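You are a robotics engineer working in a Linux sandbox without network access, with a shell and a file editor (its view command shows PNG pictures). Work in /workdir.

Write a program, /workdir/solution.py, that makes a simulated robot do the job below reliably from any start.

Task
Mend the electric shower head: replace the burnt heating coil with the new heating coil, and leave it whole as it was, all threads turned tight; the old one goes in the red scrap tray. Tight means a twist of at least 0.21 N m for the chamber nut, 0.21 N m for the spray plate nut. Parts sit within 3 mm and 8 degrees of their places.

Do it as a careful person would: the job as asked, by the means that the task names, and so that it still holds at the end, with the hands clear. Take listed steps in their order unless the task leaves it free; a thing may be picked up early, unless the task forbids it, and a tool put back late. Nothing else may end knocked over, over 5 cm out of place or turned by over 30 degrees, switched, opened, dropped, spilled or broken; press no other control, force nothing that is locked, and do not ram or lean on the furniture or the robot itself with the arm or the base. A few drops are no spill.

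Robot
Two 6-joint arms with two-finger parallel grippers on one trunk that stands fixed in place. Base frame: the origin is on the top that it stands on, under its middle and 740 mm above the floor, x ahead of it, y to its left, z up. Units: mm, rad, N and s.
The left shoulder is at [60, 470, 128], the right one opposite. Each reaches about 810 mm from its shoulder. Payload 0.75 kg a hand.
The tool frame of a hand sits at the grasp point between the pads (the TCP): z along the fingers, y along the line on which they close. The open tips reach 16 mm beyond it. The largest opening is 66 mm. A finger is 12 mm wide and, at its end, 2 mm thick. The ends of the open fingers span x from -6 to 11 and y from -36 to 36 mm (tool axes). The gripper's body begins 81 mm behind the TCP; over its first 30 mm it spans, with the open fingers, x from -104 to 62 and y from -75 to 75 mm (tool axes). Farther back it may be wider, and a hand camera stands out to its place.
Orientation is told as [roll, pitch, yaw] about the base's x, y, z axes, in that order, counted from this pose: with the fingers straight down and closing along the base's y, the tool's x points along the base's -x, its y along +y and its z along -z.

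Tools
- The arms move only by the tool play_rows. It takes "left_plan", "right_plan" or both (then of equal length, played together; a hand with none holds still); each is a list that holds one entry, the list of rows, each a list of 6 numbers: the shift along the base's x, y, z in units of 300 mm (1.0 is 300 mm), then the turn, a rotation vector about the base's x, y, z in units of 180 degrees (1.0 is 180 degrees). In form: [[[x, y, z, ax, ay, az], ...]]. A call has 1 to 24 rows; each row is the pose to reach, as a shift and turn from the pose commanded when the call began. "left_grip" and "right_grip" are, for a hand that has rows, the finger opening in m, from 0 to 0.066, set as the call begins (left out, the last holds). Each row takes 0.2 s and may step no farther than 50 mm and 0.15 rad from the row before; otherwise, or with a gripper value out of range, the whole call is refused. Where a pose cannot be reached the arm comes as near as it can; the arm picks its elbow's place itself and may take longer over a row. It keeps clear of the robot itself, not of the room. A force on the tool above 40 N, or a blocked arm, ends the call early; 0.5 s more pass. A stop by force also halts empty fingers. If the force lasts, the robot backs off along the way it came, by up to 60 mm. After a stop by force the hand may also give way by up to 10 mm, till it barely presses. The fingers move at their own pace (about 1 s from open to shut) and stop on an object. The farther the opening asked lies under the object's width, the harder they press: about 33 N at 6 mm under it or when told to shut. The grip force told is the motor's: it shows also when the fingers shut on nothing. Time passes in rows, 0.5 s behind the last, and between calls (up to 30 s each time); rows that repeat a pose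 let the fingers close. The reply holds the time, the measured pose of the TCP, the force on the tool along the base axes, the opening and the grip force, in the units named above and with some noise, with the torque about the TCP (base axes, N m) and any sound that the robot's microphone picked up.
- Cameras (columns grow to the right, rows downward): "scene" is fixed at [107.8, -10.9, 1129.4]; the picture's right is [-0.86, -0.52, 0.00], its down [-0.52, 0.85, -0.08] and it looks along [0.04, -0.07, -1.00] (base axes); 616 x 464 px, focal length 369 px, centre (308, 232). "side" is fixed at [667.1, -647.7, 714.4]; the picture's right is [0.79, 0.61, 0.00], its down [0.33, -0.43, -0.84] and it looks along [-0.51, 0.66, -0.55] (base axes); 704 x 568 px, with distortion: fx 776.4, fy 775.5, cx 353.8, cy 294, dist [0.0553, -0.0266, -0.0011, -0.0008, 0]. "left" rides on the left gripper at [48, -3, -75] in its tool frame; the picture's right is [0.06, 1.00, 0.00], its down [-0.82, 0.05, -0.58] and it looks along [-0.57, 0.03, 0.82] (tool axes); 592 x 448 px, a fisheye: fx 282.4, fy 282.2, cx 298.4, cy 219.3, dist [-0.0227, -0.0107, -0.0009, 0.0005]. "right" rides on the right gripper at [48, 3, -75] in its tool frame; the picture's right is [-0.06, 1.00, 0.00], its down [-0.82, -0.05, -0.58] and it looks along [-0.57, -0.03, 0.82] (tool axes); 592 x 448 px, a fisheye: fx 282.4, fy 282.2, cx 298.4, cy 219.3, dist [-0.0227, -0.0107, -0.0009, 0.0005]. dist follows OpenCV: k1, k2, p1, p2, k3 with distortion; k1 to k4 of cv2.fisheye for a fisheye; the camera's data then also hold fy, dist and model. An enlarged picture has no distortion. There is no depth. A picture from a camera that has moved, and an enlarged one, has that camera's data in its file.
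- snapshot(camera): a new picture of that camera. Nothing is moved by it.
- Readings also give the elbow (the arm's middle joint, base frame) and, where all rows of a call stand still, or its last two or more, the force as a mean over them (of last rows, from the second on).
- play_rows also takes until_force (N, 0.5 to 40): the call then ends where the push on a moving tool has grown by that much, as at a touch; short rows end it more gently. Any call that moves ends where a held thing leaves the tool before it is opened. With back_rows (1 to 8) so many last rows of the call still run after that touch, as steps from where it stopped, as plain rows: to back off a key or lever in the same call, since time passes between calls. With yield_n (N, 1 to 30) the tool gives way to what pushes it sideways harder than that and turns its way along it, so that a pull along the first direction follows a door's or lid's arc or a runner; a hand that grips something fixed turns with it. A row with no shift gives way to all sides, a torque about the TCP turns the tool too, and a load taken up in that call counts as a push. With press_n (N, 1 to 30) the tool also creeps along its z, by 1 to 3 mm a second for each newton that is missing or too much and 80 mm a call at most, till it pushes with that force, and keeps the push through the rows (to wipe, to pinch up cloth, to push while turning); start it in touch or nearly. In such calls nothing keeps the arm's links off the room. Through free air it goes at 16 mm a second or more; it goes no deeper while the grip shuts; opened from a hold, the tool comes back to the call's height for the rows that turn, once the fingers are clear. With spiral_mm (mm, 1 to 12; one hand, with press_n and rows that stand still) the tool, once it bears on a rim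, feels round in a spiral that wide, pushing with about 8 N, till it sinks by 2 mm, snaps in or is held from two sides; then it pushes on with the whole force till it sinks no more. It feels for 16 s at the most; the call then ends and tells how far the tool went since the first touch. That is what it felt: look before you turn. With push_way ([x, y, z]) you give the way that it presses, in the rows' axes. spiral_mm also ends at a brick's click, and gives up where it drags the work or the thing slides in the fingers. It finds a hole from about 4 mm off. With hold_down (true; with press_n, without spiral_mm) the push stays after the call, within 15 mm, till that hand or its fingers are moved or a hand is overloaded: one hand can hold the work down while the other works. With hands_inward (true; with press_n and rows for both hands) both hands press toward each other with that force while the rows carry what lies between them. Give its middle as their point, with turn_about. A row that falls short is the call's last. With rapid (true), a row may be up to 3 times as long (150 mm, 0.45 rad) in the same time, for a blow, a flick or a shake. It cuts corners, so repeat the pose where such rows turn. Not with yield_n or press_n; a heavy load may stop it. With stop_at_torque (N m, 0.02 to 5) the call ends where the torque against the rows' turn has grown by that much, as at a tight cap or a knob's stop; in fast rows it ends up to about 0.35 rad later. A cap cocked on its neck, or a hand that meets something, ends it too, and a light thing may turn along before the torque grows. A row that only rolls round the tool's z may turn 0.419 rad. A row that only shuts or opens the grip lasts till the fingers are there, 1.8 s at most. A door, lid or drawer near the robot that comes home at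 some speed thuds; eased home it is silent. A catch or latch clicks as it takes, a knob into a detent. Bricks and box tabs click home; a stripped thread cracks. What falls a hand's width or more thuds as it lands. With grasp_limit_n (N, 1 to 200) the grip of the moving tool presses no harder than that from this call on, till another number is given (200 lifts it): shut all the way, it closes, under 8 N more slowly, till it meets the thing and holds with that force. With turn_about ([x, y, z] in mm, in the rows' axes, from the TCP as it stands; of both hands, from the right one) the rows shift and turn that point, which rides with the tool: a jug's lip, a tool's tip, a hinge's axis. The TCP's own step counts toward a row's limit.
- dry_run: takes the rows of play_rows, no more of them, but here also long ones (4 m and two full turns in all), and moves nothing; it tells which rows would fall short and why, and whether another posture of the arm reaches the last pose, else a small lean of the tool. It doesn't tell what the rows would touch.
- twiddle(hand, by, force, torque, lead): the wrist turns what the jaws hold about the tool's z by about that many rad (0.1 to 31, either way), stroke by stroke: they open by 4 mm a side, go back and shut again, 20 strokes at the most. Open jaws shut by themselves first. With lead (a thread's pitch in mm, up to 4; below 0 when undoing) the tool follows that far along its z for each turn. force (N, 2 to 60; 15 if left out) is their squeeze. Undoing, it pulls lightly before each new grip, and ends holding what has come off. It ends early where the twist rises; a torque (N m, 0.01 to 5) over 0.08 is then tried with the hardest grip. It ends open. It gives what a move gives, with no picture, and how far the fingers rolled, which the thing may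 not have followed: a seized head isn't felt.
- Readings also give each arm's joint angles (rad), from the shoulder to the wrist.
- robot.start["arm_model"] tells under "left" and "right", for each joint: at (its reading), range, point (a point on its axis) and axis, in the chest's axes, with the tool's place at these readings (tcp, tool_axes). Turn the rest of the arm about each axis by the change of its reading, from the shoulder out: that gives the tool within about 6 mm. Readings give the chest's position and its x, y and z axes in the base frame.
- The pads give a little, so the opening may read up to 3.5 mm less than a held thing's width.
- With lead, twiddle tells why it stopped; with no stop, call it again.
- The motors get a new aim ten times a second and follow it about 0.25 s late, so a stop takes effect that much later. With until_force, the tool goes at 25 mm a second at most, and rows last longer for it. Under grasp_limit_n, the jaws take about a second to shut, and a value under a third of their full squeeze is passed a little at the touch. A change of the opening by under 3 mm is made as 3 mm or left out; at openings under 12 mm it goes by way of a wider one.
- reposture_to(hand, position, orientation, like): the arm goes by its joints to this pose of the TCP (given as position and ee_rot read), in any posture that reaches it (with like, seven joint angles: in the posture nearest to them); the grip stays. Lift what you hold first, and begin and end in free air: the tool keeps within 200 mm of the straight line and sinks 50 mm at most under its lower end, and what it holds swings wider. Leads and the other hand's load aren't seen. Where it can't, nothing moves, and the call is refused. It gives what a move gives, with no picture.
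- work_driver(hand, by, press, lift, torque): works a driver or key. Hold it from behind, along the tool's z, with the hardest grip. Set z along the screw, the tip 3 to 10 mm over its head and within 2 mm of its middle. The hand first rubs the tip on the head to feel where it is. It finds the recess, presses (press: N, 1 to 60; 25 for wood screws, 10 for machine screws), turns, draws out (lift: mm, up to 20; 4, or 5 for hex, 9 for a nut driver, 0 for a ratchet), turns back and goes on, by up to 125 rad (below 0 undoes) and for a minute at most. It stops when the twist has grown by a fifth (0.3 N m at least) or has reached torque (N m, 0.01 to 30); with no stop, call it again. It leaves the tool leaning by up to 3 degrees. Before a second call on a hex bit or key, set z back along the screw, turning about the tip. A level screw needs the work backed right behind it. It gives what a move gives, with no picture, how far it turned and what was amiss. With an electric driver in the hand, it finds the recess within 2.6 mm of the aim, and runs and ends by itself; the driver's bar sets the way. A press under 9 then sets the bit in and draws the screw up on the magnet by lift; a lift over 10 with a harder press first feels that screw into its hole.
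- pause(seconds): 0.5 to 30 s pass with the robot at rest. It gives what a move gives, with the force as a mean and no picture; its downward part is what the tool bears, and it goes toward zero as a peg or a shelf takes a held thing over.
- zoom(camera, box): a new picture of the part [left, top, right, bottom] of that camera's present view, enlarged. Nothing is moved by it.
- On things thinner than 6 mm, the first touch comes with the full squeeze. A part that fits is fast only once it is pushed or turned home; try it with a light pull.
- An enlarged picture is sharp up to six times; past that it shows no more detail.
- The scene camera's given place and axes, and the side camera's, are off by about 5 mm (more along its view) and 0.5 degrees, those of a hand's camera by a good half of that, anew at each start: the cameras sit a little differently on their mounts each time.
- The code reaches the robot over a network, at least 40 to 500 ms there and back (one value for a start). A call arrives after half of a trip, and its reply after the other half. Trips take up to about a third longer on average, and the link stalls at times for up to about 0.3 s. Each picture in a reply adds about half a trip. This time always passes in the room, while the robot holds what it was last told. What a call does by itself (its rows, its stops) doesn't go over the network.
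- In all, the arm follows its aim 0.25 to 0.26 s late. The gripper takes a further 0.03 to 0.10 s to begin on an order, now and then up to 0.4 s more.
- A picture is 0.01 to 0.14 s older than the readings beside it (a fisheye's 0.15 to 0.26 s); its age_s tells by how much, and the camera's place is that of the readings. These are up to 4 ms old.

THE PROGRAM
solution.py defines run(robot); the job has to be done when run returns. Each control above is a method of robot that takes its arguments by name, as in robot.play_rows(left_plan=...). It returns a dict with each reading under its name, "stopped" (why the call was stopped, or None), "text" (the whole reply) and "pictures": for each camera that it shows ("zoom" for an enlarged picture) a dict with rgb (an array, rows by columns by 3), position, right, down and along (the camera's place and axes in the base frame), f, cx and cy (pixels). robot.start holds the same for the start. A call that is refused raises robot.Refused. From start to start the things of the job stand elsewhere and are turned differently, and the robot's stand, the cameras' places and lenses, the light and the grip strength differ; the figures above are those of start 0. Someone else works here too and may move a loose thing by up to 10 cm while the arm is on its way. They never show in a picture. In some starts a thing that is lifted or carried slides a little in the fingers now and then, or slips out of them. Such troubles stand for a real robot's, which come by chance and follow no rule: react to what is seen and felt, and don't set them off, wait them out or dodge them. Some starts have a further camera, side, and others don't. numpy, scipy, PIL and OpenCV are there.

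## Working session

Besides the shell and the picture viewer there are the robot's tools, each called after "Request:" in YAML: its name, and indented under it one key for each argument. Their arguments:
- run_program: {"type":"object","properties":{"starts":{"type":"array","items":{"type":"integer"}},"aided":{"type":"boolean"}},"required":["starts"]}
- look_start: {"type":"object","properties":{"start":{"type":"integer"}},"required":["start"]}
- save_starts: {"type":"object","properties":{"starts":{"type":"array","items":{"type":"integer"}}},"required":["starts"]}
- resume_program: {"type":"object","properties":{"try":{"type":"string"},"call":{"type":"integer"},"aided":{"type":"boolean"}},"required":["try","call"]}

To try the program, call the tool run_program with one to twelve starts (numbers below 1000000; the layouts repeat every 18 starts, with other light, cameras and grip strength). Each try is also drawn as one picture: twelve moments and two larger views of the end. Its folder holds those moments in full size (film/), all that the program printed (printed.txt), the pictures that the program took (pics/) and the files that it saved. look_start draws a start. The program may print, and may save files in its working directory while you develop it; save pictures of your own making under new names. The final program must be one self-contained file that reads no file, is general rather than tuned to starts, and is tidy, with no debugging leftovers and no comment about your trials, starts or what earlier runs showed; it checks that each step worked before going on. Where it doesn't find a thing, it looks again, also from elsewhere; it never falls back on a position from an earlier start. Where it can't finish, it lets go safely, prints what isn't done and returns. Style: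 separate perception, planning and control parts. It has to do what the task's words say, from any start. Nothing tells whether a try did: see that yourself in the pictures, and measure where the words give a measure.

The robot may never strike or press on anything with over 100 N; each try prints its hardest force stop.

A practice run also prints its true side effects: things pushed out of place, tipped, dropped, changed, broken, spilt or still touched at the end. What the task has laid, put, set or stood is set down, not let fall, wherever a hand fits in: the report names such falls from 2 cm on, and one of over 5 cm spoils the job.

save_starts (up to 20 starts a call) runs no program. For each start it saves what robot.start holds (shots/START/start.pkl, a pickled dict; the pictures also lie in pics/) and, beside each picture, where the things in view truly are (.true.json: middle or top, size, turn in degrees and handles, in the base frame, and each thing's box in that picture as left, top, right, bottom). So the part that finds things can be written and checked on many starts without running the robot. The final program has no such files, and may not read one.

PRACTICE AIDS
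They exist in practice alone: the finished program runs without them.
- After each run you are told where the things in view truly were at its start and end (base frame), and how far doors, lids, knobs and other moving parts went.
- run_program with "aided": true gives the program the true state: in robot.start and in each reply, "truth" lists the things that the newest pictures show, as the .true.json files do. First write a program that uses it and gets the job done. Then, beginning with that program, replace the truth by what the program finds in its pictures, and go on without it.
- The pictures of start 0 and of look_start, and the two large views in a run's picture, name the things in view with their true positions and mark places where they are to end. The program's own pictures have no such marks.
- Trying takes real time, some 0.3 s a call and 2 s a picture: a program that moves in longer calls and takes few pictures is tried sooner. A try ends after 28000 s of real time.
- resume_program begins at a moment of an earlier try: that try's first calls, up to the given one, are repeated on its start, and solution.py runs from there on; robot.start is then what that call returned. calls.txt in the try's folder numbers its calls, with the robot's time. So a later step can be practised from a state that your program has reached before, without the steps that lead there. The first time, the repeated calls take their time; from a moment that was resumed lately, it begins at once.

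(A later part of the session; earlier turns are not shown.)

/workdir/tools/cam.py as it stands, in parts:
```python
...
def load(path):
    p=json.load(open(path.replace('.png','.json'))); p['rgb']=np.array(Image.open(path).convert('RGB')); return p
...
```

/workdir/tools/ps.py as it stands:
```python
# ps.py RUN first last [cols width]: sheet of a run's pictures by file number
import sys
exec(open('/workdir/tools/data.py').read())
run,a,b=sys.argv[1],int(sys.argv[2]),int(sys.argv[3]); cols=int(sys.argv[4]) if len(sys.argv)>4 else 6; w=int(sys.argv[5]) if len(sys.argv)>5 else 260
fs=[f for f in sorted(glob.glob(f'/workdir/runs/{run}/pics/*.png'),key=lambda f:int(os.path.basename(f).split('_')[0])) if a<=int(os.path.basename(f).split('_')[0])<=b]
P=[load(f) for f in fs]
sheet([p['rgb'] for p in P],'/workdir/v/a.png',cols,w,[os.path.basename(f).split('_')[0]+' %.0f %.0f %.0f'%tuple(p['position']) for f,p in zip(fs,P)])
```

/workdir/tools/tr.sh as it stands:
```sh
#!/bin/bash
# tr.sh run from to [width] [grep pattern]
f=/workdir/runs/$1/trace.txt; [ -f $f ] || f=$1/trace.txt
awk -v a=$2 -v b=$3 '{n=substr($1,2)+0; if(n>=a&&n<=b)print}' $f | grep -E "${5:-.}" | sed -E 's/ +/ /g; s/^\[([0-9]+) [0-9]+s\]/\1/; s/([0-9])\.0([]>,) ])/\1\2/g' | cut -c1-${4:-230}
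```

View /workdir/v/a.png

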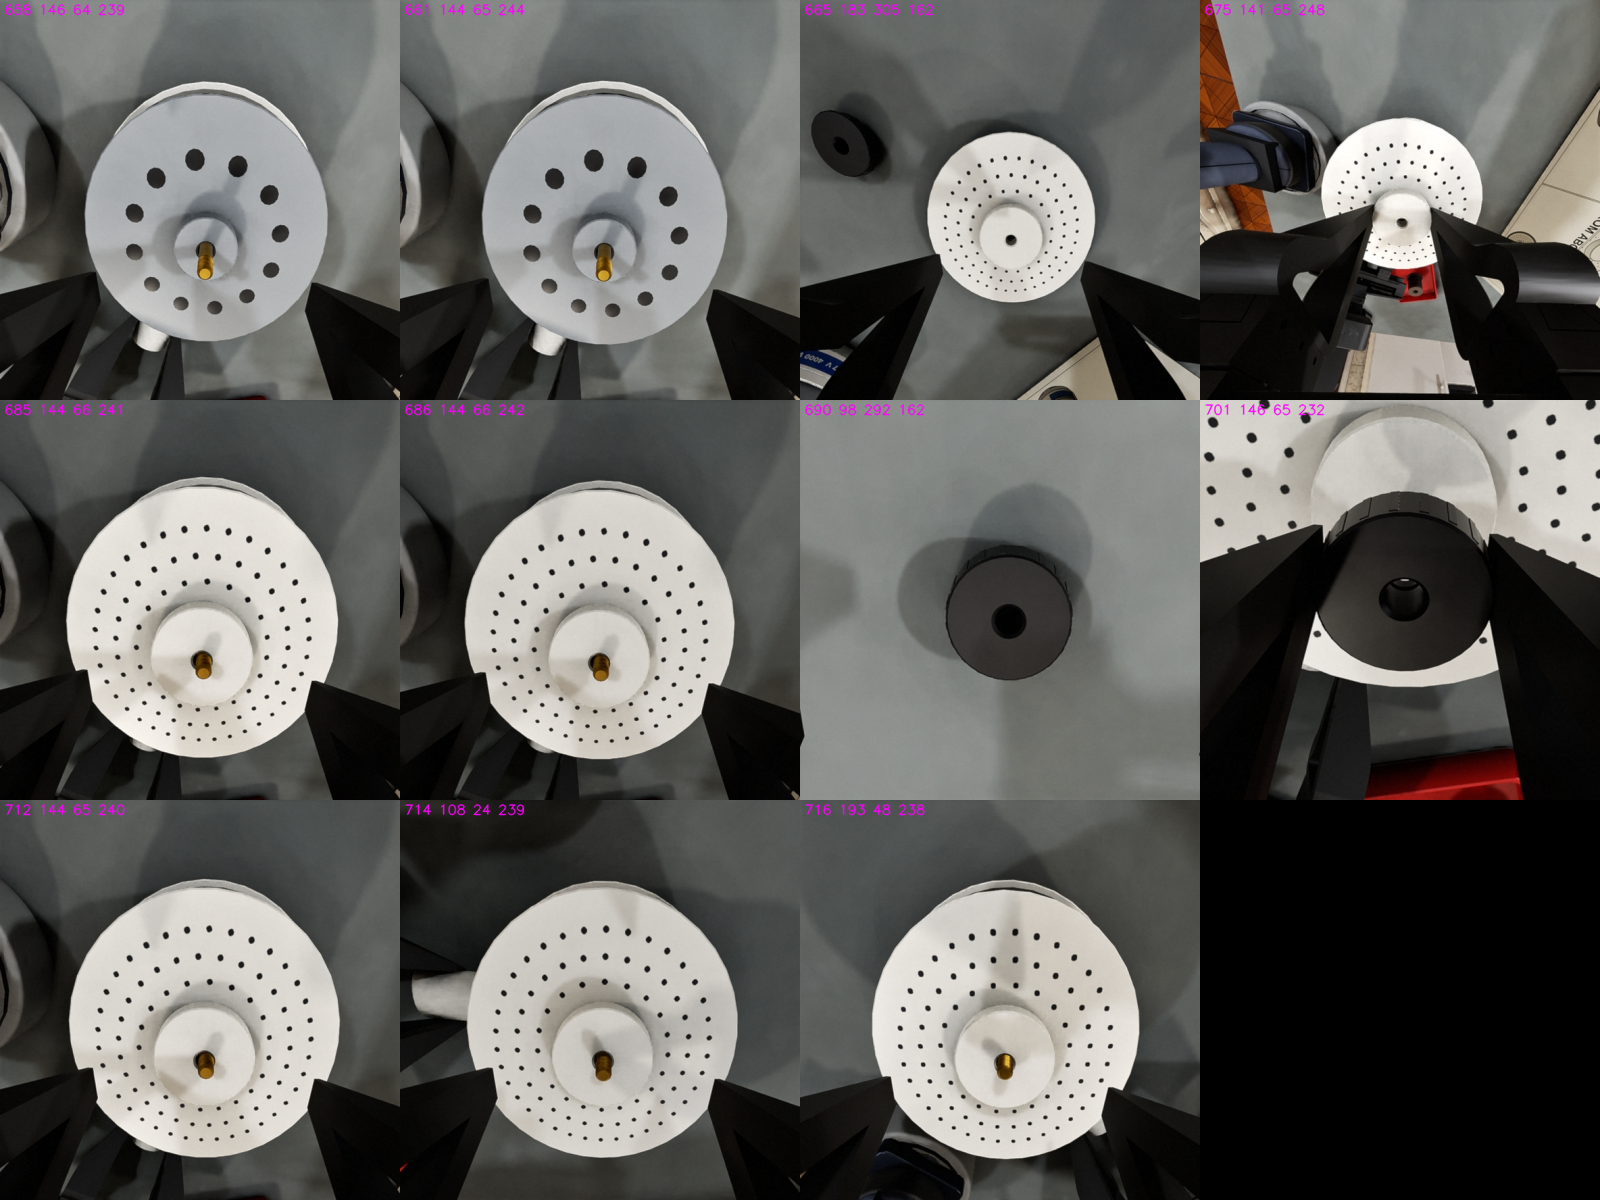

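```bash
cd /workdir; ls -ld --time-style=full-iso runs/031* runs/032* runs/033* | awk '{print $7,$9}'; ls -l --time-style=full-iso runs/033_start36/pics/000_left.png runs/033_start36/film.png runs/033_start47/pics/000_left.png runs/033_start47/film.png runs/032_start16/trace.txt runs/031_start16/trace.txt | awk '{print $7,$9}'; python3 tools/ps.py 033_start46 217 390 5 320; sed -n '190,351p' runs/033_start46/calls.txt | awk '{printf "%s:%s:%s ", $1,$2,substr($4,1,4)}'
```

```text
04:27:23.328858663 runs/031_start16
06:19:36.196556298 runs/032_start16
09:17:09.780077857 runs/033_start36
08:59:41.508124934 runs/033_start37
09:26:24.588052941 runs/033_start38
09:13:24.304087983 runs/033_start39
09:30:30.284041907 runs/033_start40
09:15:14.848083019 runs/033_start41
09:04:00.952113282 runs/033_start42
09:12:11.212091265 runs/033_start43
09:24:15.948058718 runs/033_start44
09:03:03.944115843 runs/033_start45
08:12:21.840252460 runs/033_start46
09:36:13.212026507 runs/033_start47
04:26:05.360862165 runs/031_start16/trace.txt
06:17:36.832561658 runs/032_start16/trace.txt
00:00:00.000000000 runs/033_start36/film.png
00:00:00.000000000 runs/033_start36/pics/000_left.png
00:00:00.000000000 runs/033_start47/film.png
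00:00:00.000000000 runs/033_start47/pics/000_left.png
190:388.6:play 191:390.1:play 192:391.1:play 193:393.7:play 194:397.9:play 195:402.5:play 196:407.4:play 197:412.0:play 198:413.7:play 199:418.3:play 200:423.4:play 201:425.0:play 202:426.7:play 203:431.5:play 204:436.2:play 205:437.8:play 206:439.4:play 207:444.1:play 208:449.1:play 209:450.8:play 210:455.6:play 211:460.3:play 212:465.1:play 213:468.4:play 214:470.0:play 215:471.7:play 216:473.1:play 217:474.1:play 218:476.9:play 219:478.5:play 220:480.6:play 221:481.4:repo 222:486.9:play 223:489.0:play 224:490.2:play 225:491.6:play 226:496.5:play 227:501.8:play 228:507.3:play 229:509.3:play 230:509.5:zoom 231:509.8:snap 232:513.1:play 233:518.0:play 234:520.2:play 235:522.6:play 236:524.0:play 237:525.1:play 238:530.6:play 239:531.8:play 240:533.7:play 241:533.8:zoom 242:537.0:play 243:537.1:zoom 244:540.9:play 245:542.6:play 246:544.2:play 247:545.6:play 248:546.7:play 249:549.3:play 250:552.0:play 251:553.6:play 252:556.1:play 253:556.9:repo 254:562.4:play 255:564.4:play 256:565.7:play 257:567.1:play 258:572.0:play 259:577.2:play 260:582.8:play 261:584.8:play 262:584.9:zoom 263:585.3:snap 264:588.6:play 265:593.5:play 266:595.7:play 267:597.9:play 268:599.4:play 269:600.4:play 270:605.9:play 271:607.1:play 272:609.0:play 273:609.1:zoom 274:612.4:play 275:612.5:zoom 276:616.1:play 277:617.8:play 278:619.4:play 279:621.0:play 280:622.3:play 281:623.3:play 282:626.0:play 283:630.0:play 284:635.5:play 285:640.4:play 286:645.6:play 287:650.2:play 288:655.3:play 289:657.0:play 290:658.6:play 291:663.3:play 292:668.3:play 293:670.0:play 294:671.6:play 295:676.5:play 296:682.0:play 297:683.7:play 298:688.5:play 299:693.6:play 300:698.4:play 301:701.6:play 302:703.3:play 303:704.9:play 304:706.6:play 305:708.2:play 306:709.9:play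 307:711.3:play 308:712.4:play 309:714.8:play 310:714.9:snap 311:717.2:play 312:719.2:play 313:720.7:play 314:721.5:repo 315:727.1:play 316:729.2:play 317:730.6:play 318:732.1:play 319:737.0:play 320:742.3:play 321:747.8:play 322:749.8:play 323:749.9:zoom 324:750.3:snap 325:753.6:play 326:758.5:play 327:760.9:play 328:763.3:play 329:764.8:play 330:765.8:play 331:771.3:play 332:772.5:play 333:774.4:play 334:774.5:zoom 335:777.7:play 336:777.9:zoom 337:781.7:play 338:783.3:play 339:784.8:play 340:785.8:play 341:788.4:play 342:791.0:play 343:792.6:play 344:795.1:play 345:795.9:repo 346:801.4:play 347:803.7:play 348:804.9:play 349:806.4:play 350:811.1:play 351:816.4:play 
```

View /workdir/v/a.png

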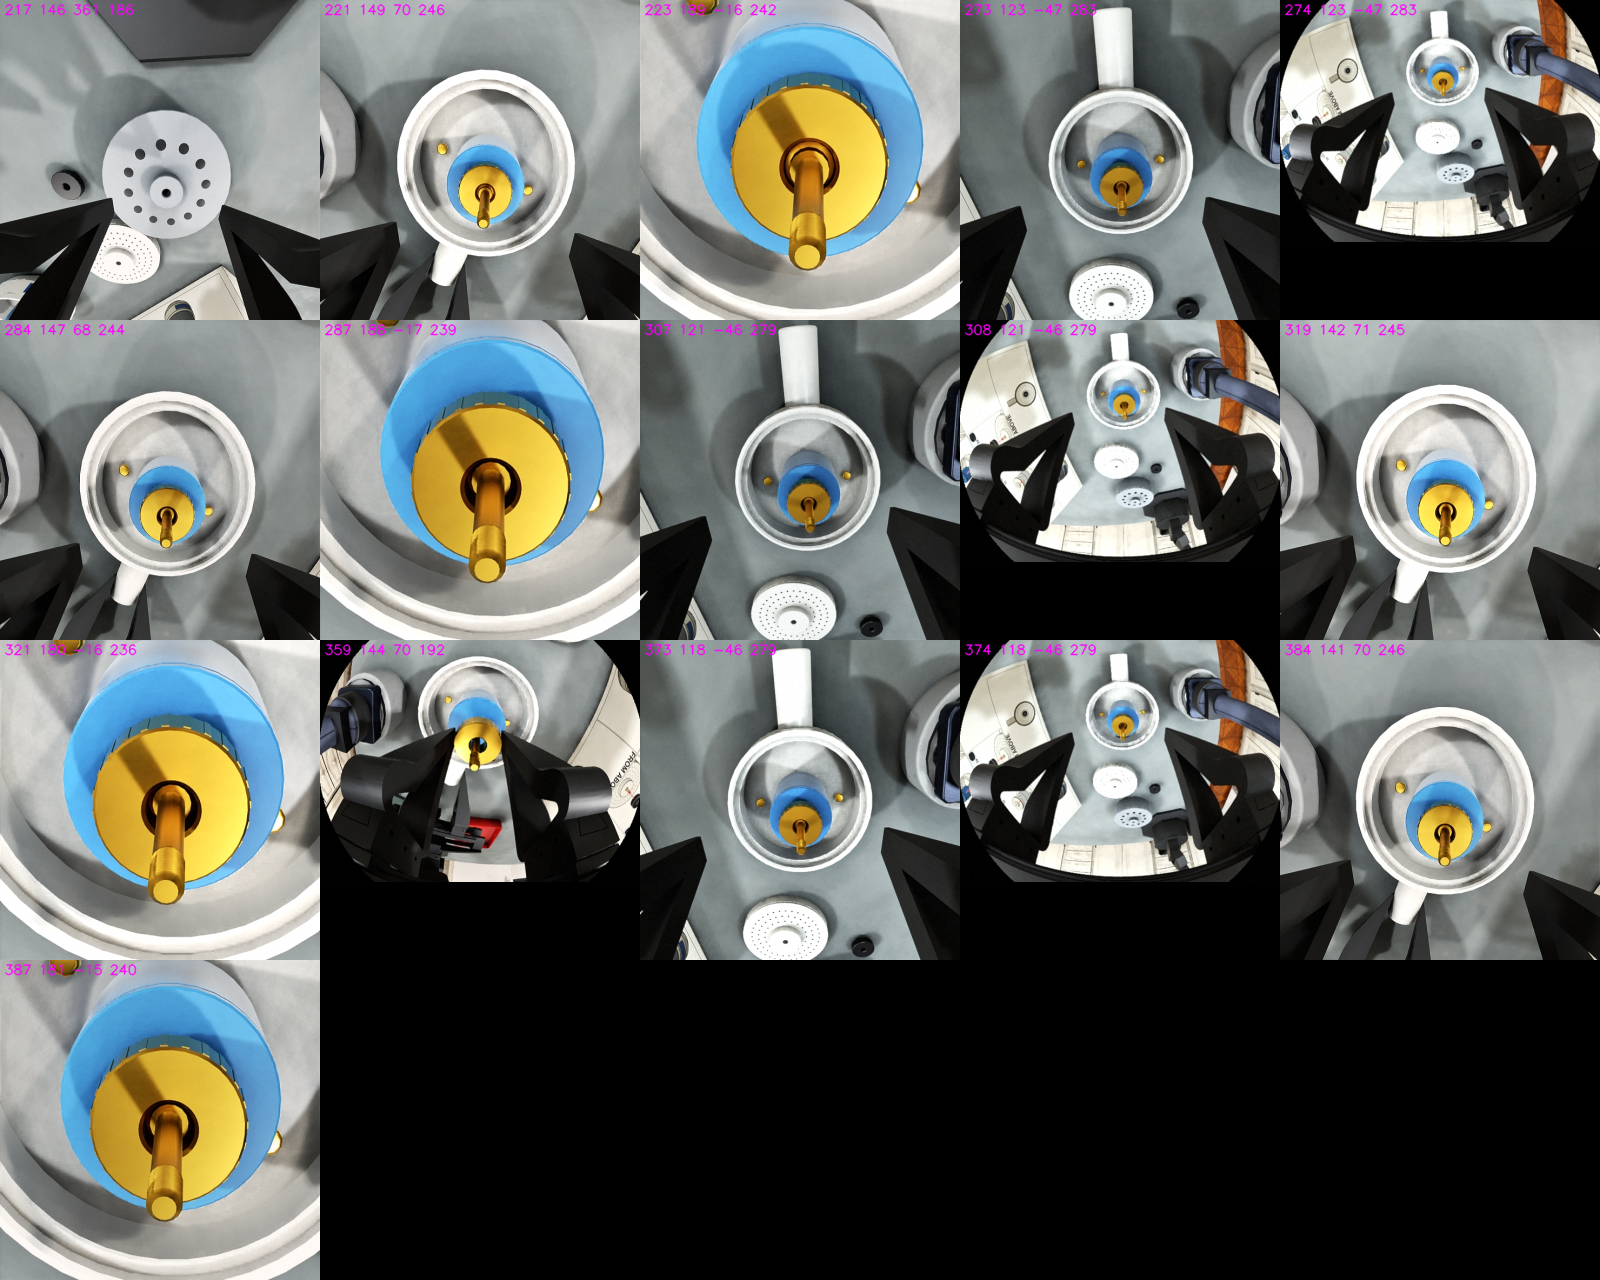

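```bash
cd /workdir && grep -l "left the tool" runs/*/trace.txt; grep -h "left the tool" runs/*/trace.txt | cut -c1-220; echo; grep -c "" runs/*/trace.txt | awk -F: '$2>300{printf "%s ", $1}' | sed 's#runs/##g; s#/trace.txt##g'; echo; grep -h "TROUBLE" runs/02[2-8]*/trace.txt | sed 's/^\[[0-9]* [0-9]*s\] //' | cut -c1-100 | sort | uniq -c | sort -rn | head -20
```

```text
runs/018_start3/trace.txt
runs/023_start4/trace.txt
runs/024_start0/trace.txt
runs/028_start11/trace.txt
runs/028_start22/trace.txt
runs/028_start8/trace.txt
[243 369s]   <play_rows> stopped in row 14 (left hand): the held thing left the tool; the commanded pose is now the measured one ['stopped in row 14 (left hand): the held thing left the tool; the commanded pose is now th
[214 362s]   <play_rows> stopped in row 14 (left hand): the held thing left the tool; the commanded pose is now the measured one ['stopped in row 14 (left hand): the held thing left the tool; the commanded pose is now th
[350 580s]   <play_rows> stopped in row 7 (left hand): the held thing left the tool; the commanded pose is now the measured one ['stopped in row 7 (left hand): the held thing left the tool; the commanded pose is now the 
[521 1079s]   <play_rows> stopped in row 21 (left hand): the held thing left the tool
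[498 978s]   <play_rows> stopped in row 2 (left hand): the held thing left the tool turns_tight
[723 1372s]   <play_rows> stopped in row 1 (left hand): the held thing left the tool turns_tight
[251 589s]   <play_rows> stopped in row 6 (left hand): the held thing left the tool comes_free

024_start0 024_start3 028_start10 028_start11 028_start12 028_start15 028_start16 028_start18 028_start22 028_start5 028_start7 028_start8 030_start16 
     10 ##### TROUBLE the left hand has missed its grip
      9 ##### TROUBLE the right hand was stopped: out of reach
      4 ##### TROUBLE the new coil isn't to be seen
      4 ##### TROUBLE the hand can't get at the new coil
      3 ##### TROUBLE the right hand has missed its grip
      2 ##### TROUBLE the left hand was stopped: stopped in row 21 (left hand): the force on the tool passed
      1 ##### TROUBLE the left hand was stopped: stopped in row 22 (left hand): the force on the tool passed
      1 ##### TROUBLE the left hand can't reach [-129.  -64.  190.]
      1 ##### TROUBLE the chamber nut has slipped out
```

```bash
cd /workdir && python3 - <<'E'
import pickle
L=pickle.load(open('runs/028_start8/log.pkl','rb'))['log']
for i,(n,name,kw,r) in enumerate(L):
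    if r.get('stopped') and 'left the tool' in r['stopped']:
        for n,name,kw,r in L[i-5:i+3]:
            k={a:(len(b[0]) if 'plan' in a else b) for a,b in kw.items()}
            print(n,name,k,r.get('time_s'),r.get('left_position'),r.get('left_width'),r.get('left_gripper_force'),r.get('left_force'),r.get('stopped'),r.get('heard'))
        print(L[i][3]['text'])
E
tools/tr.sh 028_start8 0 900 170 | grep -B12 -A12 "left the tool" | head -60
```

```text
246 play_rows {'left_plan': 5} 579.5 [166.1, 6.5, 96.7] 43.6 0.0 [2.9, -10.6, 0.1] None None
247 play_rows {'left_plan': 5} 581.4 [166.3, 6.7, 100.2] 43.6 0.1 [-0.7, 0.7, -4.1] None None
248 play_rows {'left_plan': 5} 583.2 [167.3, 7.1, 99.1] 43.6 0.0 [1.2, -12.1, 0.3] None None
249 play_rows {'left_plan': 1, 'grasp_limit_n': 25.0, 'left_grip': 0.0} 584.9 [166.8, 7.1, 99.5] 31.2 22.4 [0.5, -8.1, 0.5] None None
250 play_rows {'left_plan': 2} 586.3 [166.8, 7.2, 99.6] 31.2 22.2 [0.9, -6.3, 0.2] None None
251 play_rows {'left_plan': 9} 588.8 [166.5, 6.8, 119.1] 5.3 33.2 [-0.4, -2.1, 1.7] stopped in row 6 (left hand): the held thing left the tool; the commanded pose is now the measured one None
252 play_rows {'left_plan': 1, 'left_grip': 0.066} 590.7 [167.3, 7.0, 119.0] 66.0 0.0 [-0.6, -1.4, 1.2] None None
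253 play_rows {'left_plan': 7} 592.9 [167.8, 6.2, 201.8] 66.0 0.1 [-0.7, 1.0, -4.3] None None
time_s: 588.8
left_position: [166.5, 6.8, 119.1]
left_ee_rot: [0.021, -0.005, -1.365]
left_force: [-0.4, -2.1, 1.7]
left_ft_torque: [0.16, 0.17, 0.04]
left_width: 5.3
left_gripper_force: 33.2
left_joint angles: [1.354, 0.433, 0.0, 1.328, -0.021, 1.377, -0.009]
left_elbow: [99.0, 294.0, 375.0]
right_position: [154.0, -90.7, 33.7]
right_ee_rot: [0.021, -1.023, 1.302]
right_force: [1.0, -0.4, 1.7]
right_ft_torque: [-0.27, 0.08, 0.1]
right_width: 26.3
right_gripper_force: 33.1
right_joint angles: [1.328, 0.157, 0.0, 2.594, 0.002, -0.63, 0.012]
right_elbow: [84.8, -366.9, 415.2]
left joints allow a turn about the tool's z of: [2.967, -2.967]
chest position: [0.1, -0.0, 127.9]
chest axes: [[1.0, 0.0, 0.0], [0.0, 1.0, 0.0], [0.0, 0.0, 1.0]]
stopped in row 6 (left hand): the held thing left the tool; the commanded pose is now the measured one
230 stroke True L@<159.1 7.2 91.2 y-93 t1> w30 q6 2.85 tw 0.05 {body 168 9 0-128 y-102 t0}
231 wind_back([158.9 7.3 90.5] -2.85) L@<159.4 7.8 90.8 y-59 t1.1> w44{body 168 9 0-128 y-102 t0}{nut 115 238 0-14 y158 t0}{nut 168 9 74-86 y52 t0}
232 stroke True L@<159.3 7.8 91.6 y-93 t0.9> w30 q6 2.84 tw 0.05 {body 168 9 0-128 y-102 t0}
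234 wind_back([158.9 7.3 90.5] -2.85) L@<159.7 6.8 91.6 y-59 t0.7> w44{body 168 9 0-128 y-102 t0}{nut 115 238 0-14 y158 t0}{nut 168 9 75-87 y16 t0}
235 stroke True L@<158.7 6.2 92.2 y-93 t0.6> w30 q6 2.84 tw 0.06 {body 168 9 0-128 y-102 t0}
238 wind_back([158.9 7.3 90.5] -2.85) L@<158.7 9 88.6 y-60 t1.6> w44{body 168 9 0-128 y-102 t0}{nut 115 238 0-14 y158 t0}{nut 168 9 76-88 y-19 t0}
239 stroke True L@<157 9.3 90 y-93 t1.8> w30 q6 2.84 tw 0.08 {body 166 9 0-129 y-102 t0}
241 wind_back([158.9 7.3 90.5] -2.85) L@<158.4 7.4 89.8 y-59 t1.1> w44{body 166 9 0-129 y-102 t0}{nut 115 238 0-14 y158 t0}{nut 165 9 77-89 y-56 t0}
242 stroke True L@<156.7 7.3 90.3 y-94 t1.1> w30 q6 2.84 tw 0.02 {body 166 9 0-129 y-102 t0}
245 wind_back([158.9 7.3 90.5] 0) L@<160 7.3 91 y104 t0.9> w44{body 166 9 0-128 y-102 t0}{nut 115 238 0-14 y158 t0}{nut 165 9 78-89 y-92 t0}
248 reach(L <158.9 7.3 95.8 y104 t0>) miss [-0.3 -0.6 1.2]
250 clasp(L 30 25) L@<158.1 6.8 97.5 y103 t0.2> w31 {body 166 9 0-128 y-102 t0}
251 <play_rows> stopped in row 6 (left hand): the held thing left the tool comes_free
251 !comes_free the chamber nut has slipped out
251 ##### TROUBLE the chamber nut has slipped out
251 >unload(L)
251 unload
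252 let_go(L) L@<158.5 6.4 116.8 y103 t0.2> w66
254 restate_aim(L) L@<158.8 4.9 200.1 y103 t1.7> w66
256 >unload(R)
256 unload
257 let_go(R) R@<140.4 -85 35.7 y-101 t119.7> w66
260 ===== 6 take off the chamber nut
260 let_go(L) L@<299.8 470.9 319.4 y180 t0.1> w66
263 find_part(view spray plate <158.6 7.4 116 y0 t0> 25) {plate 217 277 0-26 y-163 t0}
```

```bash
cd /workdir && python3 - <<'E'
import pickle,glob
for run in ('018_start3','023_start4','024_start0','028_start11','028_start22'):
  try: L=pickle.load(open(f'runs/{run}/log.pkl','rb'))['log']
  except Exception as e: print(run,e); continue
  for i,e in enumerate(L):
    r=e[-1]
    if isinstance(r,dict) and r.get('stopped') and 'left the tool' in r['stopped']:
        print('==',run)
        for e in L[i-4:i+3]:
            n,name,kw,r=e
            k={a:(len(b[0]) if 'plan' in a else b) for a,b in kw.items()}
            print(n,name,k,r.get('time_s'),r.get('left_position'),r.get('left_width'),r.get('left_gripper_force'),r.get('left_force'),(r.get('stopped') or '')[:60],r.get('heard'))
E
tools/tr.sh 028_start8 260 330 170 | head -70
```

```text
== 018_start3
239 play_rows {'left_plan': 3} 361.7 [20.0, 154.3, 96.0] 43.7 0.1 [-0.2, 0.9, -3.1]  None
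240 play_rows {'grasp_limit_n': 200.0, 'left_plan': 1, 'left_grip': 0.0} 363.0 [20.0, 153.6, 96.4] 29.6 32.9 [1.2, 1.4, -0.9]  None
241 play_rows {'left_plan': 2} 364.0 [20.0, 153.5, 96.5] 29.6 32.8 [1.1, 1.6, -0.2]  None
242 play_rows {'left_plan': 4} 365.5 [20.1, 153.6, 96.3] 29.6 33.1 [0.8, 1.3, 12.7]  None
243 play_rows {'left_plan': 15} 369.3 [17.4, 153.1, 95.6] 0.0 25.7 [-1.1, 0.2, -0.9] stopped in row 14 (left hand): the held thing left the tool; None
244 play_rows {'left_plan': 4} 370.8 [17.4, 152.9, 95.7] 0.0 26.0 [-0.1, 0.2, -1.6]  None
245 play_rows {'left_plan': 1, 'left_grip': 0.044} 372.3 [17.1, 152.2, 95.7] 44.4 0.0 [0.5, 0.4, -0.7]  None
== 023_start4
210 play_rows {'grasp_limit_n': 20.0, 'left_plan': 1, 'left_grip': 0.0} 354.8 [153.8, 4.8, 107.4] 26.2 19.2 [0.5, 0.7, 6.0]  None
211 play_rows {'left_plan': 2} 355.9 [153.8, 4.8, 107.4] 26.2 19.1 [0.6, 0.8, 6.2]  None
212 play_rows {'left_plan': 9} 358.4 [153.0, 5.8, 119.2] 26.2 19.2 [0.1, 1.8, -5.5]  None
213 snapshot {'camera': 'left'} None None None None None  None
214 play_rows {'left_plan': 15} 362.4 [152.0, 5.4, 202.8] 0.0 10.6 [-0.5, 3.9, -2.3] stopped in row 14 (left hand): the held thing left the tool; None
215 zoom {'camera': 'left', 'box': [167.91105684310082, 62.69240669716824, 423.48999936212783, 318.27134921619523]} None None None None None  None
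216 play_rows {'left_plan': 1} 363.6 [151.7, 5.5, 204.2] 0.0 10.8 [-1.2, 9.3, -4.4]  None
== 024_start0
346 play_rows {'left_plan': 3} 567.7 [193.3, -16.3, 81.7] 30.5 32.2 [2.1, -11.7, -11.8]  None
347 play_rows {'right_plan': 10} 570.3 [195.6, -13.8, 84.6] 30.5 33.1 [2.0, -5.1, -4.0]  None
348 play_rows {'right_plan': 1, 'right_grip': 0.066} 576.5 [194.4, -12.8, 85.9] 31.1 33.1 [1.3, -1.2, -1.9]  None
349 play_rows {'right_plan': 2} 578.1 [194.4, -12.7, 86.0] 31.1 32.9 [1.2, -0.7, -3.1]  None
350 play_rows {'right_plan': 8} 580.5 [198.0, -15.8, 93.3] 0.0 25.7 [0.2, -0.9, 0.5] stopped in row 7 (left hand): the held thing left the tool;  None
351 play_rows {'right_plan': 24} 585.9 [197.9, -16.2, 93.5] 0.0 25.7 [0.0, 0.0, 0.9]  None
352 play_rows {'right_plan': 4} 587.3 [197.9, -16.2, 93.5] 0.0 25.6 [-0.1, -0.2, -0.1]  None
== 028_start11
517 play_rows {'left_plan': 6} 1067.1 [168.7, 21.6, 96.8] 43.9 0.0 [-0.6, 1.1, 2.6]  None
518 play_rows {'left_plan': 6} 1069.1 [167.5, 20.6, 98.0] 43.9 0.0 [2.6, -8.0, -1.6]  None
519 play_rows {'left_plan': 1, 'grasp_limit_n': 200.0, 'left_grip': 0.0} 1070.2 [164.4, 19.4, 97.6] 30.1 33.5 [1.5, -10.6, 0.1]  None
520 play_rows {'left_plan': 2} 1071.3 [164.3, 19.5, 97.6] 30.1 33.0 [1.7, -9.6, -1.2]  None
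521 play_rows {'left_plan': 24, 'stop_at_torque': 0.1} 1078.7 [166.1, 21.7, 102.2] 5.0 32.8 [-0.3, 0.9, -0.9] stopped in row 21 (left hand): the held thing left the tool; None
522 play_rows {'left_plan': 1, 'left_grip': 0.044} 1080.0 [166.1, 21.8, 102.3] 44.1 0.0 [-1.6, 4.8, -1.2]  None
523 play_rows {'left_plan': 13, 'left_grip': 0.044} 1083.4 [164.7, 22.0, 104.3] 44.1 0.0 [-2.4, 7.9, -0.9]  None
== 028_start22
494 play_rows {'left_plan': 2} 972.8 [155.8, 14.1, 96.9] 27.2 33.1 [-0.3, -2.8, 0.0]  None
495 play_rows {'left_plan': 2} 973.8 [155.8, 14.5, 97.1] 26.9 32.7 [0.0, -2.2, 0.1]  None
496 play_rows {'left_plan': 2} 974.9 [155.7, 14.8, 97.3] 26.3 32.9 [-1.7, -1.9, 0.3]  None
497 play_rows {'left_plan': 2} 976.1 [155.7, 14.9, 97.6] 26.3 33.2 [-1.5, -1.7, -0.3]  None
498 play_rows {'left_plan': 2} 977.7 [156.2, 15.2, 98.5] 0.0 24.2 [-0.8, 1.5, -0.8] stopped in row 2 (left hand): the held thing left the tool;  None
499 play_rows {'left_plan': 2} 978.7 [156.2, 15.3, 98.4] 0.0 24.5 [0.8, 0.0, -0.3]  None
500 play_rows {'left_plan': 2} 979.7 [156.1, 15.4, 98.4] 0.0 24.5 [0.1, -0.9, -0.5]  None
== 028_start22
719 play_rows {'left_plan': 2} 1367.6 [158.5, 10.3, 143.4] 24.4 33.1 [-1.3, -4.0, 0.5]  None
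720 play_rows {'left_plan': 2} 1368.6 [158.7, 10.4, 143.4] 24.4 32.9 [-0.9, -4.5, 0.7]  None
721 play_rows {'left_plan': 2} 1369.6 [158.6, 10.7, 143.4] 24.1 33.2 [-0.8, -8.5, -0.7]  None
722 play_rows {'left_plan': 2} 1370.6 [156.9, 10.5, 144.2] 16.2 1.8 [-0.4, -7.6, 1.4]  None
723 play_rows {'left_plan': 2} 1371.5 [155.6, 10.5, 145.0] 0.0 25.8 [-2.3, 5.9, -2.7] stopped in row 1 (left hand): the held thing left the tool;  None
724 play_rows {'left_plan': 2} 1372.6 [155.4, 10.5, 145.0] 0.0 25.7 [-0.7, 1.1, -0.7]  None
725 play_rows {'left_plan': 2} 1373.6 [155.2, 10.4, 145.1] 0.0 25.7 [-1.4, 1.9, -0.7]  None
260 ===== 6 take off the chamber nut
260 let_go(L) L@<299.8 470.9 319.4 y180 t0.1> w66
263 find_part(view spray plate <158.6 7.4 116 y0 t0> 25) {plate 217 277 0-26 y-163 t0}
263 find_part(view spreader bowl <158.6 7.4 101 y0 t0> 25) {bowl 15 194 0-55 y150 t0}
263 find_part(view body <158.6 7.4 52 y0 t0> 25) = <158.2 9.2 52.1 y0 t0.1> {body 166 9 0-128 y-102 t0}
264 find_pipe((view) [158.2 9.2 0]) = -1.76 {body 166 9 0-128 y-102 t0}
268 reach(R <139.9 -85 36 y-102 t120> across=1.5 height=2 tries=3) miss [-0.2 -0.5 -1.1]
268 reach_from_side(R <139.9 -85 36 y-102 t120>) q[1.3 0.2 2.6 0 -0.6 0]
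270 clasp(R 26) R@<140.8 -85.7 34.9 y-101 t119.8> w26 {body 166 9 0-128 y-102 t0}
274 find_part(view chamber nut <157.7 6.3 11.5 y0 t0> 18 4 0.005) = <155.2 -10.6 17.1 y-0 t0> {nut 166 9 77-89 y-91 t0}
274 ===== 7 take off the chamber
276 find_part(view spray plate <158.2 9.2 116 y0 t0> 12) {plate 217 277 0-26 y-163 t0}
276 find_part(view spreader bowl <158.2 9.2 101 y0 t0> 12) {bowl 15 194 0-55 y150 t0}
276 find_part(view body <158.2 9.2 52 y0 t0> 12) = <157.3 7.2 52.2 y0 t0> {body 166 9 0-128 y-102 t0}
276 find_tip(view [157.3 7.2 128]) = [157.2 7.7 128] {body 166 9 0-128 y-102 t0}
276 find_part(view chamber <157.2 7.7 74 y0 t0> 6 4) = <157.3 7.3 71.9 y-0 t0.2> {chamber 166 9 22-72 y168 t0}
277 can_reach(L <157.3 7.3 105.9 y102 t0> <157.3 7.3 73.9 y102 t0>) = True
279 reach(L <157.3 7.3 105.9 y102 t0> <157.3 7.3 73.9 y102 t0>) miss [0.5 0.3 -0.2]
281 clasp(L 48 20) L@<157.3 7 73.7 y102 t0.5> w48 {body 166 9 0-128 y-102 t0}
283 find_part(view body <157.2 7.7 52 y0 t0> 10) = <155.9 8.1 52.6 y0 t0.1> {body 165 9 0-128 y-102 t0}
283 comes_free(L) = True L@<155.4 7.9 85.1 y102 t1> w48{body 165 9 0-128 y-102 t0}
284 free_spot(L 25 [110 240 64] ..) = [162 160 0]
284 >set_down(L [162 160 0])
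289 let_go(L) L@<161.8 159.7 49.2 y108 t0.1> w66
289 set_down L@<161.8 159.7 49.2 y108 t0.1> w66
292 find_part(view chamber <162 160 50 y0 t0> 18 4 0.005) = <161.4 159.2 50.4 y-0 t0.1> {chamber 168 160 0-50 y174 t0}
292 ===== 8 put the burnt coil in the scrap tray
296 find_part(view spray plate <157.2 7.7 116 y0 t0> 12) {plate 217 277 0-26 y-163 t0}
296 find_part(view spreader bowl <157.2 7.7 101 y0 t0> 12) {bowl 15 194 0-55 y150 t0}
296 find_part(view body <157.2 7.7 52 y0 t0> 12) = <156.3 7.3 52 y-0 t0.1> {body 165 9 0-128 y-102 t0}
296 find_tip(view [156.3 7.3 128]) = [156.2 7.7 128] {body 165 9 0-128 y-102 t0}
301 reach(L <155 13.6 117 y102 t98> across=1.5 height=2 tries=3) miss [0.3 0.9 -0.3]
301 reach_from_side(L <155 13.6 117 y102 t98>) q[-1.4 0.2 2.4 0 -0.9 -0]
303 clasp(L 6) L@<155.1 14.7 116.4 y102 t97.9> w5 {body 165 9 0-128 y-102 t0}
304 let_go(R) R@<139.4 -86 34.9 y-100 t119.9> w66
310 find_part(view burnt coil <156.2 7.7 65 y0 t0> 10 0 0.005) = <157.1 8.2 64.3 y-0 t0.1> {burnt 165 10 25-65 y168 t0}
313 reach(R <157.1 8.2 62 y-101 t150> across=1 height=1.5) miss [-0.6 -0.4 -0.8]
315 clasp(R 32) R@<157.8 7.6 61.5 y-102 t150.7> w31 {body 165 9 0-128 y-102 t0}
316 bear_down(L 7 [-1.4 0.2 2.4 0 -0.9 -0]) = True L@<155.1 14.7 116.4 y102 t98.4> w5 f[0.8 -2.9 9.2] {body 165 9 0-128 y-102 t0}
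317 bear_down(R -6 [1.3 0.3 1.9 0 0.5 0]) = True R@<157.6 7.6 61.5 y-102 t150.7> w31 f[-0.6 -0.6 -6.9] {body 165 9 0-128 y-102 t0}
318 bear_down(L 10 [-1.4 0.2 2.4 0 -0.9 -0]) = True L@<155.1 14.7 116.4 y102 t98.6> w5 f[0.1 4 17.3] {body 165 9 0-128 y-102 t0}
319 bear_down(R -9 [1.3 0.3 1.9 0 0.5 0]) = True R@<157.5 7.7 61.6 y-102 t150.6> w31 f[-0.3 -1.3 -6.7] {body 165 9 0-128 y-102 t0}
320 bear_down(L 12 [-1.4 0.2 2.4 0 -0.9 -0]) = True L@<155.1 14.6 116.4 y102 t98.9> w5 f[-1 4.5 21.7] {body 165 9 0-128 y-102 t0}
321 <play_rows> ['heard: pop'] bear_down
321 bear_down(R -11 [1.3 0.3 1.9 0 0.5 0]) = True R@<157.9 9 64.7 y-102 t150.1> w31 f[-1.4 -8.6 -9.8] pop{body 165 9 0-128 y-102 t0}
322 bear_down(R 0 [1.3 0.3 1.9 0 0.5 0]) = True R@<158.3 8.8 64.8 y-102 t150.1> w31 f[0.7 2.3 1.3] pop{body 165 9 0-128 y-102 t0}
323 bear_down(L 0 [-1.4 0.2 2.4 0 -0.9 -0]) = True L@<155.3 14.6 116 y103 t98.3> w5 f[1.2 -1.7 0.4] {body 165 9 0-128 y-102 t0}
324 let_go(R) R@<158.5 8.2 64.1 y-102 t150.3> w66
327 let_go(L) L@<155.4 14.1 118.1 y103 t97.5> w66
329 let_go(L) L@<109.2 235.1 320.9 y102 t0.6> w66
```

```bash
cd /workdir && python3 - <<'E'
import re,glob,numpy as np
for f in sorted(glob.glob('runs/0[23]*/trace.txt')):
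    out=[]
    for l in open(f):
        m=re.search(r'\[(\d+) .*find_part\(view ([a-z ]+) <([-\d. ]+) y\S+ t\S+> 7 4 0.01\)(?: = <([-\d. ]+) y\S+ t([\d.]+)>)?',l)
        if m:
            e=np.array(m[3].split(),float)
            out.append('%s:%s'%(m[2].split()[-1][:4], 'NONE' if not m[4] else '%.1f/%.1f/t%s'%(np.hypot(*(np.array(m[4].split(),float)-e)[:2]),(np.array(m[4].split(),float)-e)[2],m[5])))
    if out: print(f.split('/')[1],' '.join(out))
E
grep -h "peck" runs/028*/trace.txt runs/032*/trace.txt | grep "nut" | awk '$0~/ 12[0-9].[0-9]\] goal| 13[0-9].[0-9]\] goal/' | cut -c1-170 | head -50
```

```text
028_start10 coil:0.9/-1.0/t1.1 cham:1.1/0.7/t0.9 nut:1.0/-1.4/t0.9 bowl:1.3/0.3/t0.1 plat:0.7/0.5/t0.3 nut:1.7/-1.3/t0.5
028_start11 coil:1.9/-2.3/t1.4 cham:0.2/-0.7/t1.7 nut:1.3/2.1/t0.9 bowl:0.2/-0.1/t2.2 bowl:0.4/-0.3/t1.7 plat:0.3/-0.1/t0.9 nut:1.5/-2.4/t0.7
028_start12 coil:0.7/-2.9/t1.9 cham:2.0/-0.2/t0.9 nut:0.9/2.5/t1.1 bowl:0.5/0.4/t0.3 plat:0.8/0.5/t0.2 nut:0.7/-2.5/t0.2
028_start15 coil:1.0/-2.3/t0.9 cham:1.2/0.1/t1.2 nut:1.6/1.5/t0.4 bowl:1.5/0.7/t1.4 plat:1.1/0.3/t1.1 nut:0.5/-0.7/t0.6
028_start16 coil:1.5/-3.0/t1.5 cham:0.7/-0.1/t2.5 nut:1.1/-1.9/t0.7 bowl:0.2/0.6/t0.4 bowl:0.8/0.5/t2.8 plat:0.5/-0.3/t0.1 nut:0.9/-2.3/t0.6
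028_start18 coil:1.0/-0.5/t0.8 cham:0.8/-1.2/t0.9 nut:0.6/-1.1/t1.2 bowl:0.8/0.7/t0.5 plat:0.9/-0.3/t0.8 nut:0.8/-2.6/t0.2
028_start22 coil:1.7/0.8/t0.6 cham:1.9/-1.8/t0.8 nut:0.3/0.5/t0.4 bowl:0.4/0.0/t0.6 bowl:0.1/-0.1/t1.3 plat:1.1/-0.3/t0.2 nut:0.4/-1.0/t0.6
028_start5 coil:0.3/-2.4/t1.7 cham:0.9/-0.2/t0.6 nut:0.9/2.1/t1.5 bowl:1.4/-0.1/t0.6 plat:0.4/0.1/t1.0 nut:1.0/-0.9/t1.0
028_start7 coil:0.9/-0.8/t1.2 cham:1.2/-0.2/t1.2 nut:1.1/0.0/t1.1 bowl:0.3/-0.2/t0.1 plat:0.6/0.0/t0.2 nut:1.0/-2.1/t0.4
028_start8 coil:3.4/-1.3/t0.4 cham:1.2/-0.5/t1.0
030_start16 cham:0.4/-0.7/t0.9
032_start16 nut:0.7/-0.9/t1.2 bowl:0.6/0.3/t0.5 plat:1.2/0.4/t0.1 nut:0.5/-2.4/t0.2
[423 877s] peck from [157.0 16.6 131.3] to [157.2 17.7 121.4] goal [157.0 17.1 121.0] {nut 156 19 122-133 y-92 t0} {body 155 19 0-128 y-100 t0}
[601 1232s] peck from [155.4 17.0 131.2] to [155.0 16.9 121.5] goal [155.7 17.0 121.0] {nut 154 18 122-136 y-110 t0} {body 154 19 0-128 y-99 t0}
[439 928s] peck from [158.4 11.1 130.8] to [158.7 10.5 120.4] goal [158.0 10.9 121.0] {nut 161 13 121-132 y-94 t0} {body 160 12 0-128 y-102 t0}
[766 1535s] peck from [154.0 13.0 131.6] to [154.3 12.1 123.1] goal [154.2 12.9 121.0] {nut 156 15 124-139 y-112 t2} {body 155 15 0-128 y-101 t0}
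[408 796s] peck from [171.0 7.2 131.2] to [170.9 7.5 120.9] goal [170.6 7.3 121.0] {nut 172 6 121-133 y-91 t1} {body 173 5 0-128 y-104 t0}
[586 1130s] peck from [166.9 8.6 131.9] to [166.7 8.2 121.7] goal [167.0 8.4 121.0] {nut 168 7 122-136 y-107 t0} {body 168 7 0-128 y-103 t0}
[424 906s] peck from [159.4 5.8 130.3] to [161.8 5.6 120.1] goal [160.4 5.8 121.0] {nut 161 2 120-132 y-93 t1} {body 160 1 0-128 y-102 t0}
[666 1358s] peck from [158.3 6.7 131.7] to [158.3 6.9 122.0] goal [158.9 6.6 121.0] {nut 158 3 122-136 y-111 t0} {body 158 2 0-128 y-102 t0}
[659 1364s] peck from [158.6 17.3 132.0] to [158.5 16.2 123.3] goal [158.4 17.5 121.0] {nut 170 21 123-138 y-79 t1} {body 170 21 0-128 y-103 t0}
[421 890s] peck from [198.0 -6.8 131.8] to [197.9 -8.1 120.6] goal [197.8 -7.1 121.0] {nut 212 -7 121-133 y129 t0} {body 212 -7 0-128 y107 t0}
[611 1259s] peck from [191.0 -8.5 131.5] to [191.1 -7.9 126.7] goal [191.0 -8.8 121.0] {nut 205 -7 126-142 y102 t2} {body 205 -9 0-128 y106 t0}
[425 836s] peck from [155.6 12.2 130.8] to [155.9 11.9 121.3] goal [156.0 11.8 121.0] {nut 158 12 122-134 y-93 t1} {body 157 13 0-128 y-101 t0}
[662 1244s] peck from [160.7 10.6 132.6] to [160.9 11.5 121.5] goal [161.0 11.0 121.0] {nut 163 12 122-136 y-93 t0} {body 163 11 0-128 y-102 t0}
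[424 862s] peck from [162.1 13.2 132.8] to [162.1 13.4 121.1] goal [161.8 13.3 121.0] {nut 158 13 121-133 y-90 t0} {body 158 13 0-128 y-102 t0}
[610 1221s] peck from [159.0 14.0 132.4] to [159.2 14.0 121.8] goal [159.3 14.1 121.0] {nut 156 14 122-136 y-106 t0} {body 156 14 0-128 y-102 t0}
[619 1160s] peck from [186.4 -13.5 131.1] to [186.0 -14.8 121.5] goal [186.7 -14.2 121.0] {nut 188 -13 122-136 y101 t0} {body 188 -13 0-128 y106 t0}
[671 1358s] peck from [161.8 9.4 131.8] to [162.0 8.3 122.3] goal [161.4 9.2 121.0] {nut 173 13 122-134 y-77 t0} {body 173 13 0-128 y-103 t0}
[854 1702s] peck from [160.2 9.8 131.8] to [161.0 9.6 122.1] goal [160.6 9.2 121.0] {nut 172 13 122-136 y-85 t0} {body 172 13 0-128 y-103 t0}
```

```bash
cd /workdir && tools/tr.sh 028_start18 604 625 200; grep -h -A2 "peck" runs/028*/trace.txt runs/032*/trace.txt runs/024*/trace.txt | grep -B1 bear_down | cut -c1-200 | head -60
```

```text
604 >thread_on(R)
607 find_part(view spray plate nut <193 -8.1 155 y-4 t0.3> 7 4 0.01) = <192.2 -8.2 152.4 y-4 t0.2> {nut 206 -8 139-153 y101 t0}
611 peck from [191 -8.5 131.5] to [191.1 -7.9 126.7] goal [191 -8.8 121] {nut 205 -7 126-142 y102 t2} {body 205 -9 0-128 y106 t0}
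612 bear_down(R 9) = True R@<191.2 -9.4 142.4 y-106 t0.1> w28 f[-0.2 -1.2 10.1] pop{body 205 -8 0-128 y106 t0}
613 let_go(R) R@<191.1 -9.6 136.8 y-106 t0.9> w66
613 thread_on R@<191.1 -9.6 136.8 y-106 t0.9> w66
616 find_part(view spray plate <191 -8.8 116 y0 t0> 12) = <191.5 -7.9 116.2 y18 t0.2> {plate 205 -8 90-116 y18 t0}
616 find_tip(view [191.6 -7.8 128]) {body 205 -8 0-128 y106 t0}
616 find_part(view spray plate nut <191.6 -7.8 132 y0 t0> 6 4) = <190.7 -9 136.1 y-0 t0.1> {nut 205 -9 122-136 y106 t0}
616 ===== 16 tighten the spray plate nut
617 find_part(view spray plate <191.6 -7.8 116 y0 t0> 12) = <191.6 -7.9 116.3 y18 t0.2> {plate 205 -8 90-116 y18 t0}
617 find_tip(view [191.6 -7.8 128]) {body 205 -8 0-128 y106 t0}
617 find_part(view spray plate nut <191.6 -7.8 132 y0 t0> 6 4) = <190.8 -9 136.1 y-0 t0> {nut 205 -9 122-136 y106 t0}
619 find_part(view spray plate nut <190.8 -9 136.1 y-0 t0> 5 4 0.005) = <191.5 -7.7 136 y0 t0.1> {nut 205 -9 122-136 y106 t0}
622 reach(R <191.1 -8.4 135 y59 t0> across=0.6) miss [-0.1 0.6 0]
624 clasp(R 28) R@<191.8 -8.5 134.4 y59 t0.8> w29 {body 205 -8 0-128 y106 t0}
625 bear_down(R 5) = True R@<191.8 -8.5 134.4 y59 t1> w29 f[-2.1 -5.7 -0.4] pop{body 205 -8 0-128 y106 t0}
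[409 903s] peck from [159.6 16.2 86.4] to [159.7 16.6 79.5] goal [159.4 17.2 76.0] {chamber 171 20 36-87 y168 t1} {body 171 21 0-128 y-103 t0}
[410 904s] bear_down(L 9) = True L@<159.7 16.8 82.8 y102 t0.8> w48 f[0.7 -2.1 2.5] pop{body 171 21 0-128 y-103 t0}
--
[425 898s] peck from [197.5 -7.3 86.2] to [198.1 -6.2 81.4] goal [197.8 -7.1 76.0] {nut 212 -6 80-96 y130 t7} {body 212 -7 0-128 y107 t0}
[426 900s] bear_down(R 9) = True R@<198.5 -6.3 95.3 y-106 t0.1> w31 f[1.0 1.8 7.1] pop{body 212 -7 0-128 y107 t0}
--
[611 1259s] peck from [191.0 -8.5 131.5] to [191.1 -7.9 126.7] goal [191.0 -8.8 121.0] {nut 205 -7 126-142 y102 t2} {body 205 -9 0-128 y106 t0}
[612 1260s] bear_down(R 9) = True R@<191.2 -9.4 142.4 y-106 t0.1> w28 f[-0.2 -1.2 10.1] pop{body 205 -8 0-128 y106 t0}
--
[397 790s] peck from [192.1 -12.7 131.6] to [192.9 -10.6 125.0] goal [192.3 -12.6 121.0] {chamber 195 -9 82-133 y16 t1} {body 194 -11 0-128 y107 t0}
[398 791s] bear_down(R 9) = True R@<193.6 -11.3 129.4 y-106 t0.4> w48 f[-0.7 -1.6 1.3] {body 194 -11 0-128 y107 t0}
```

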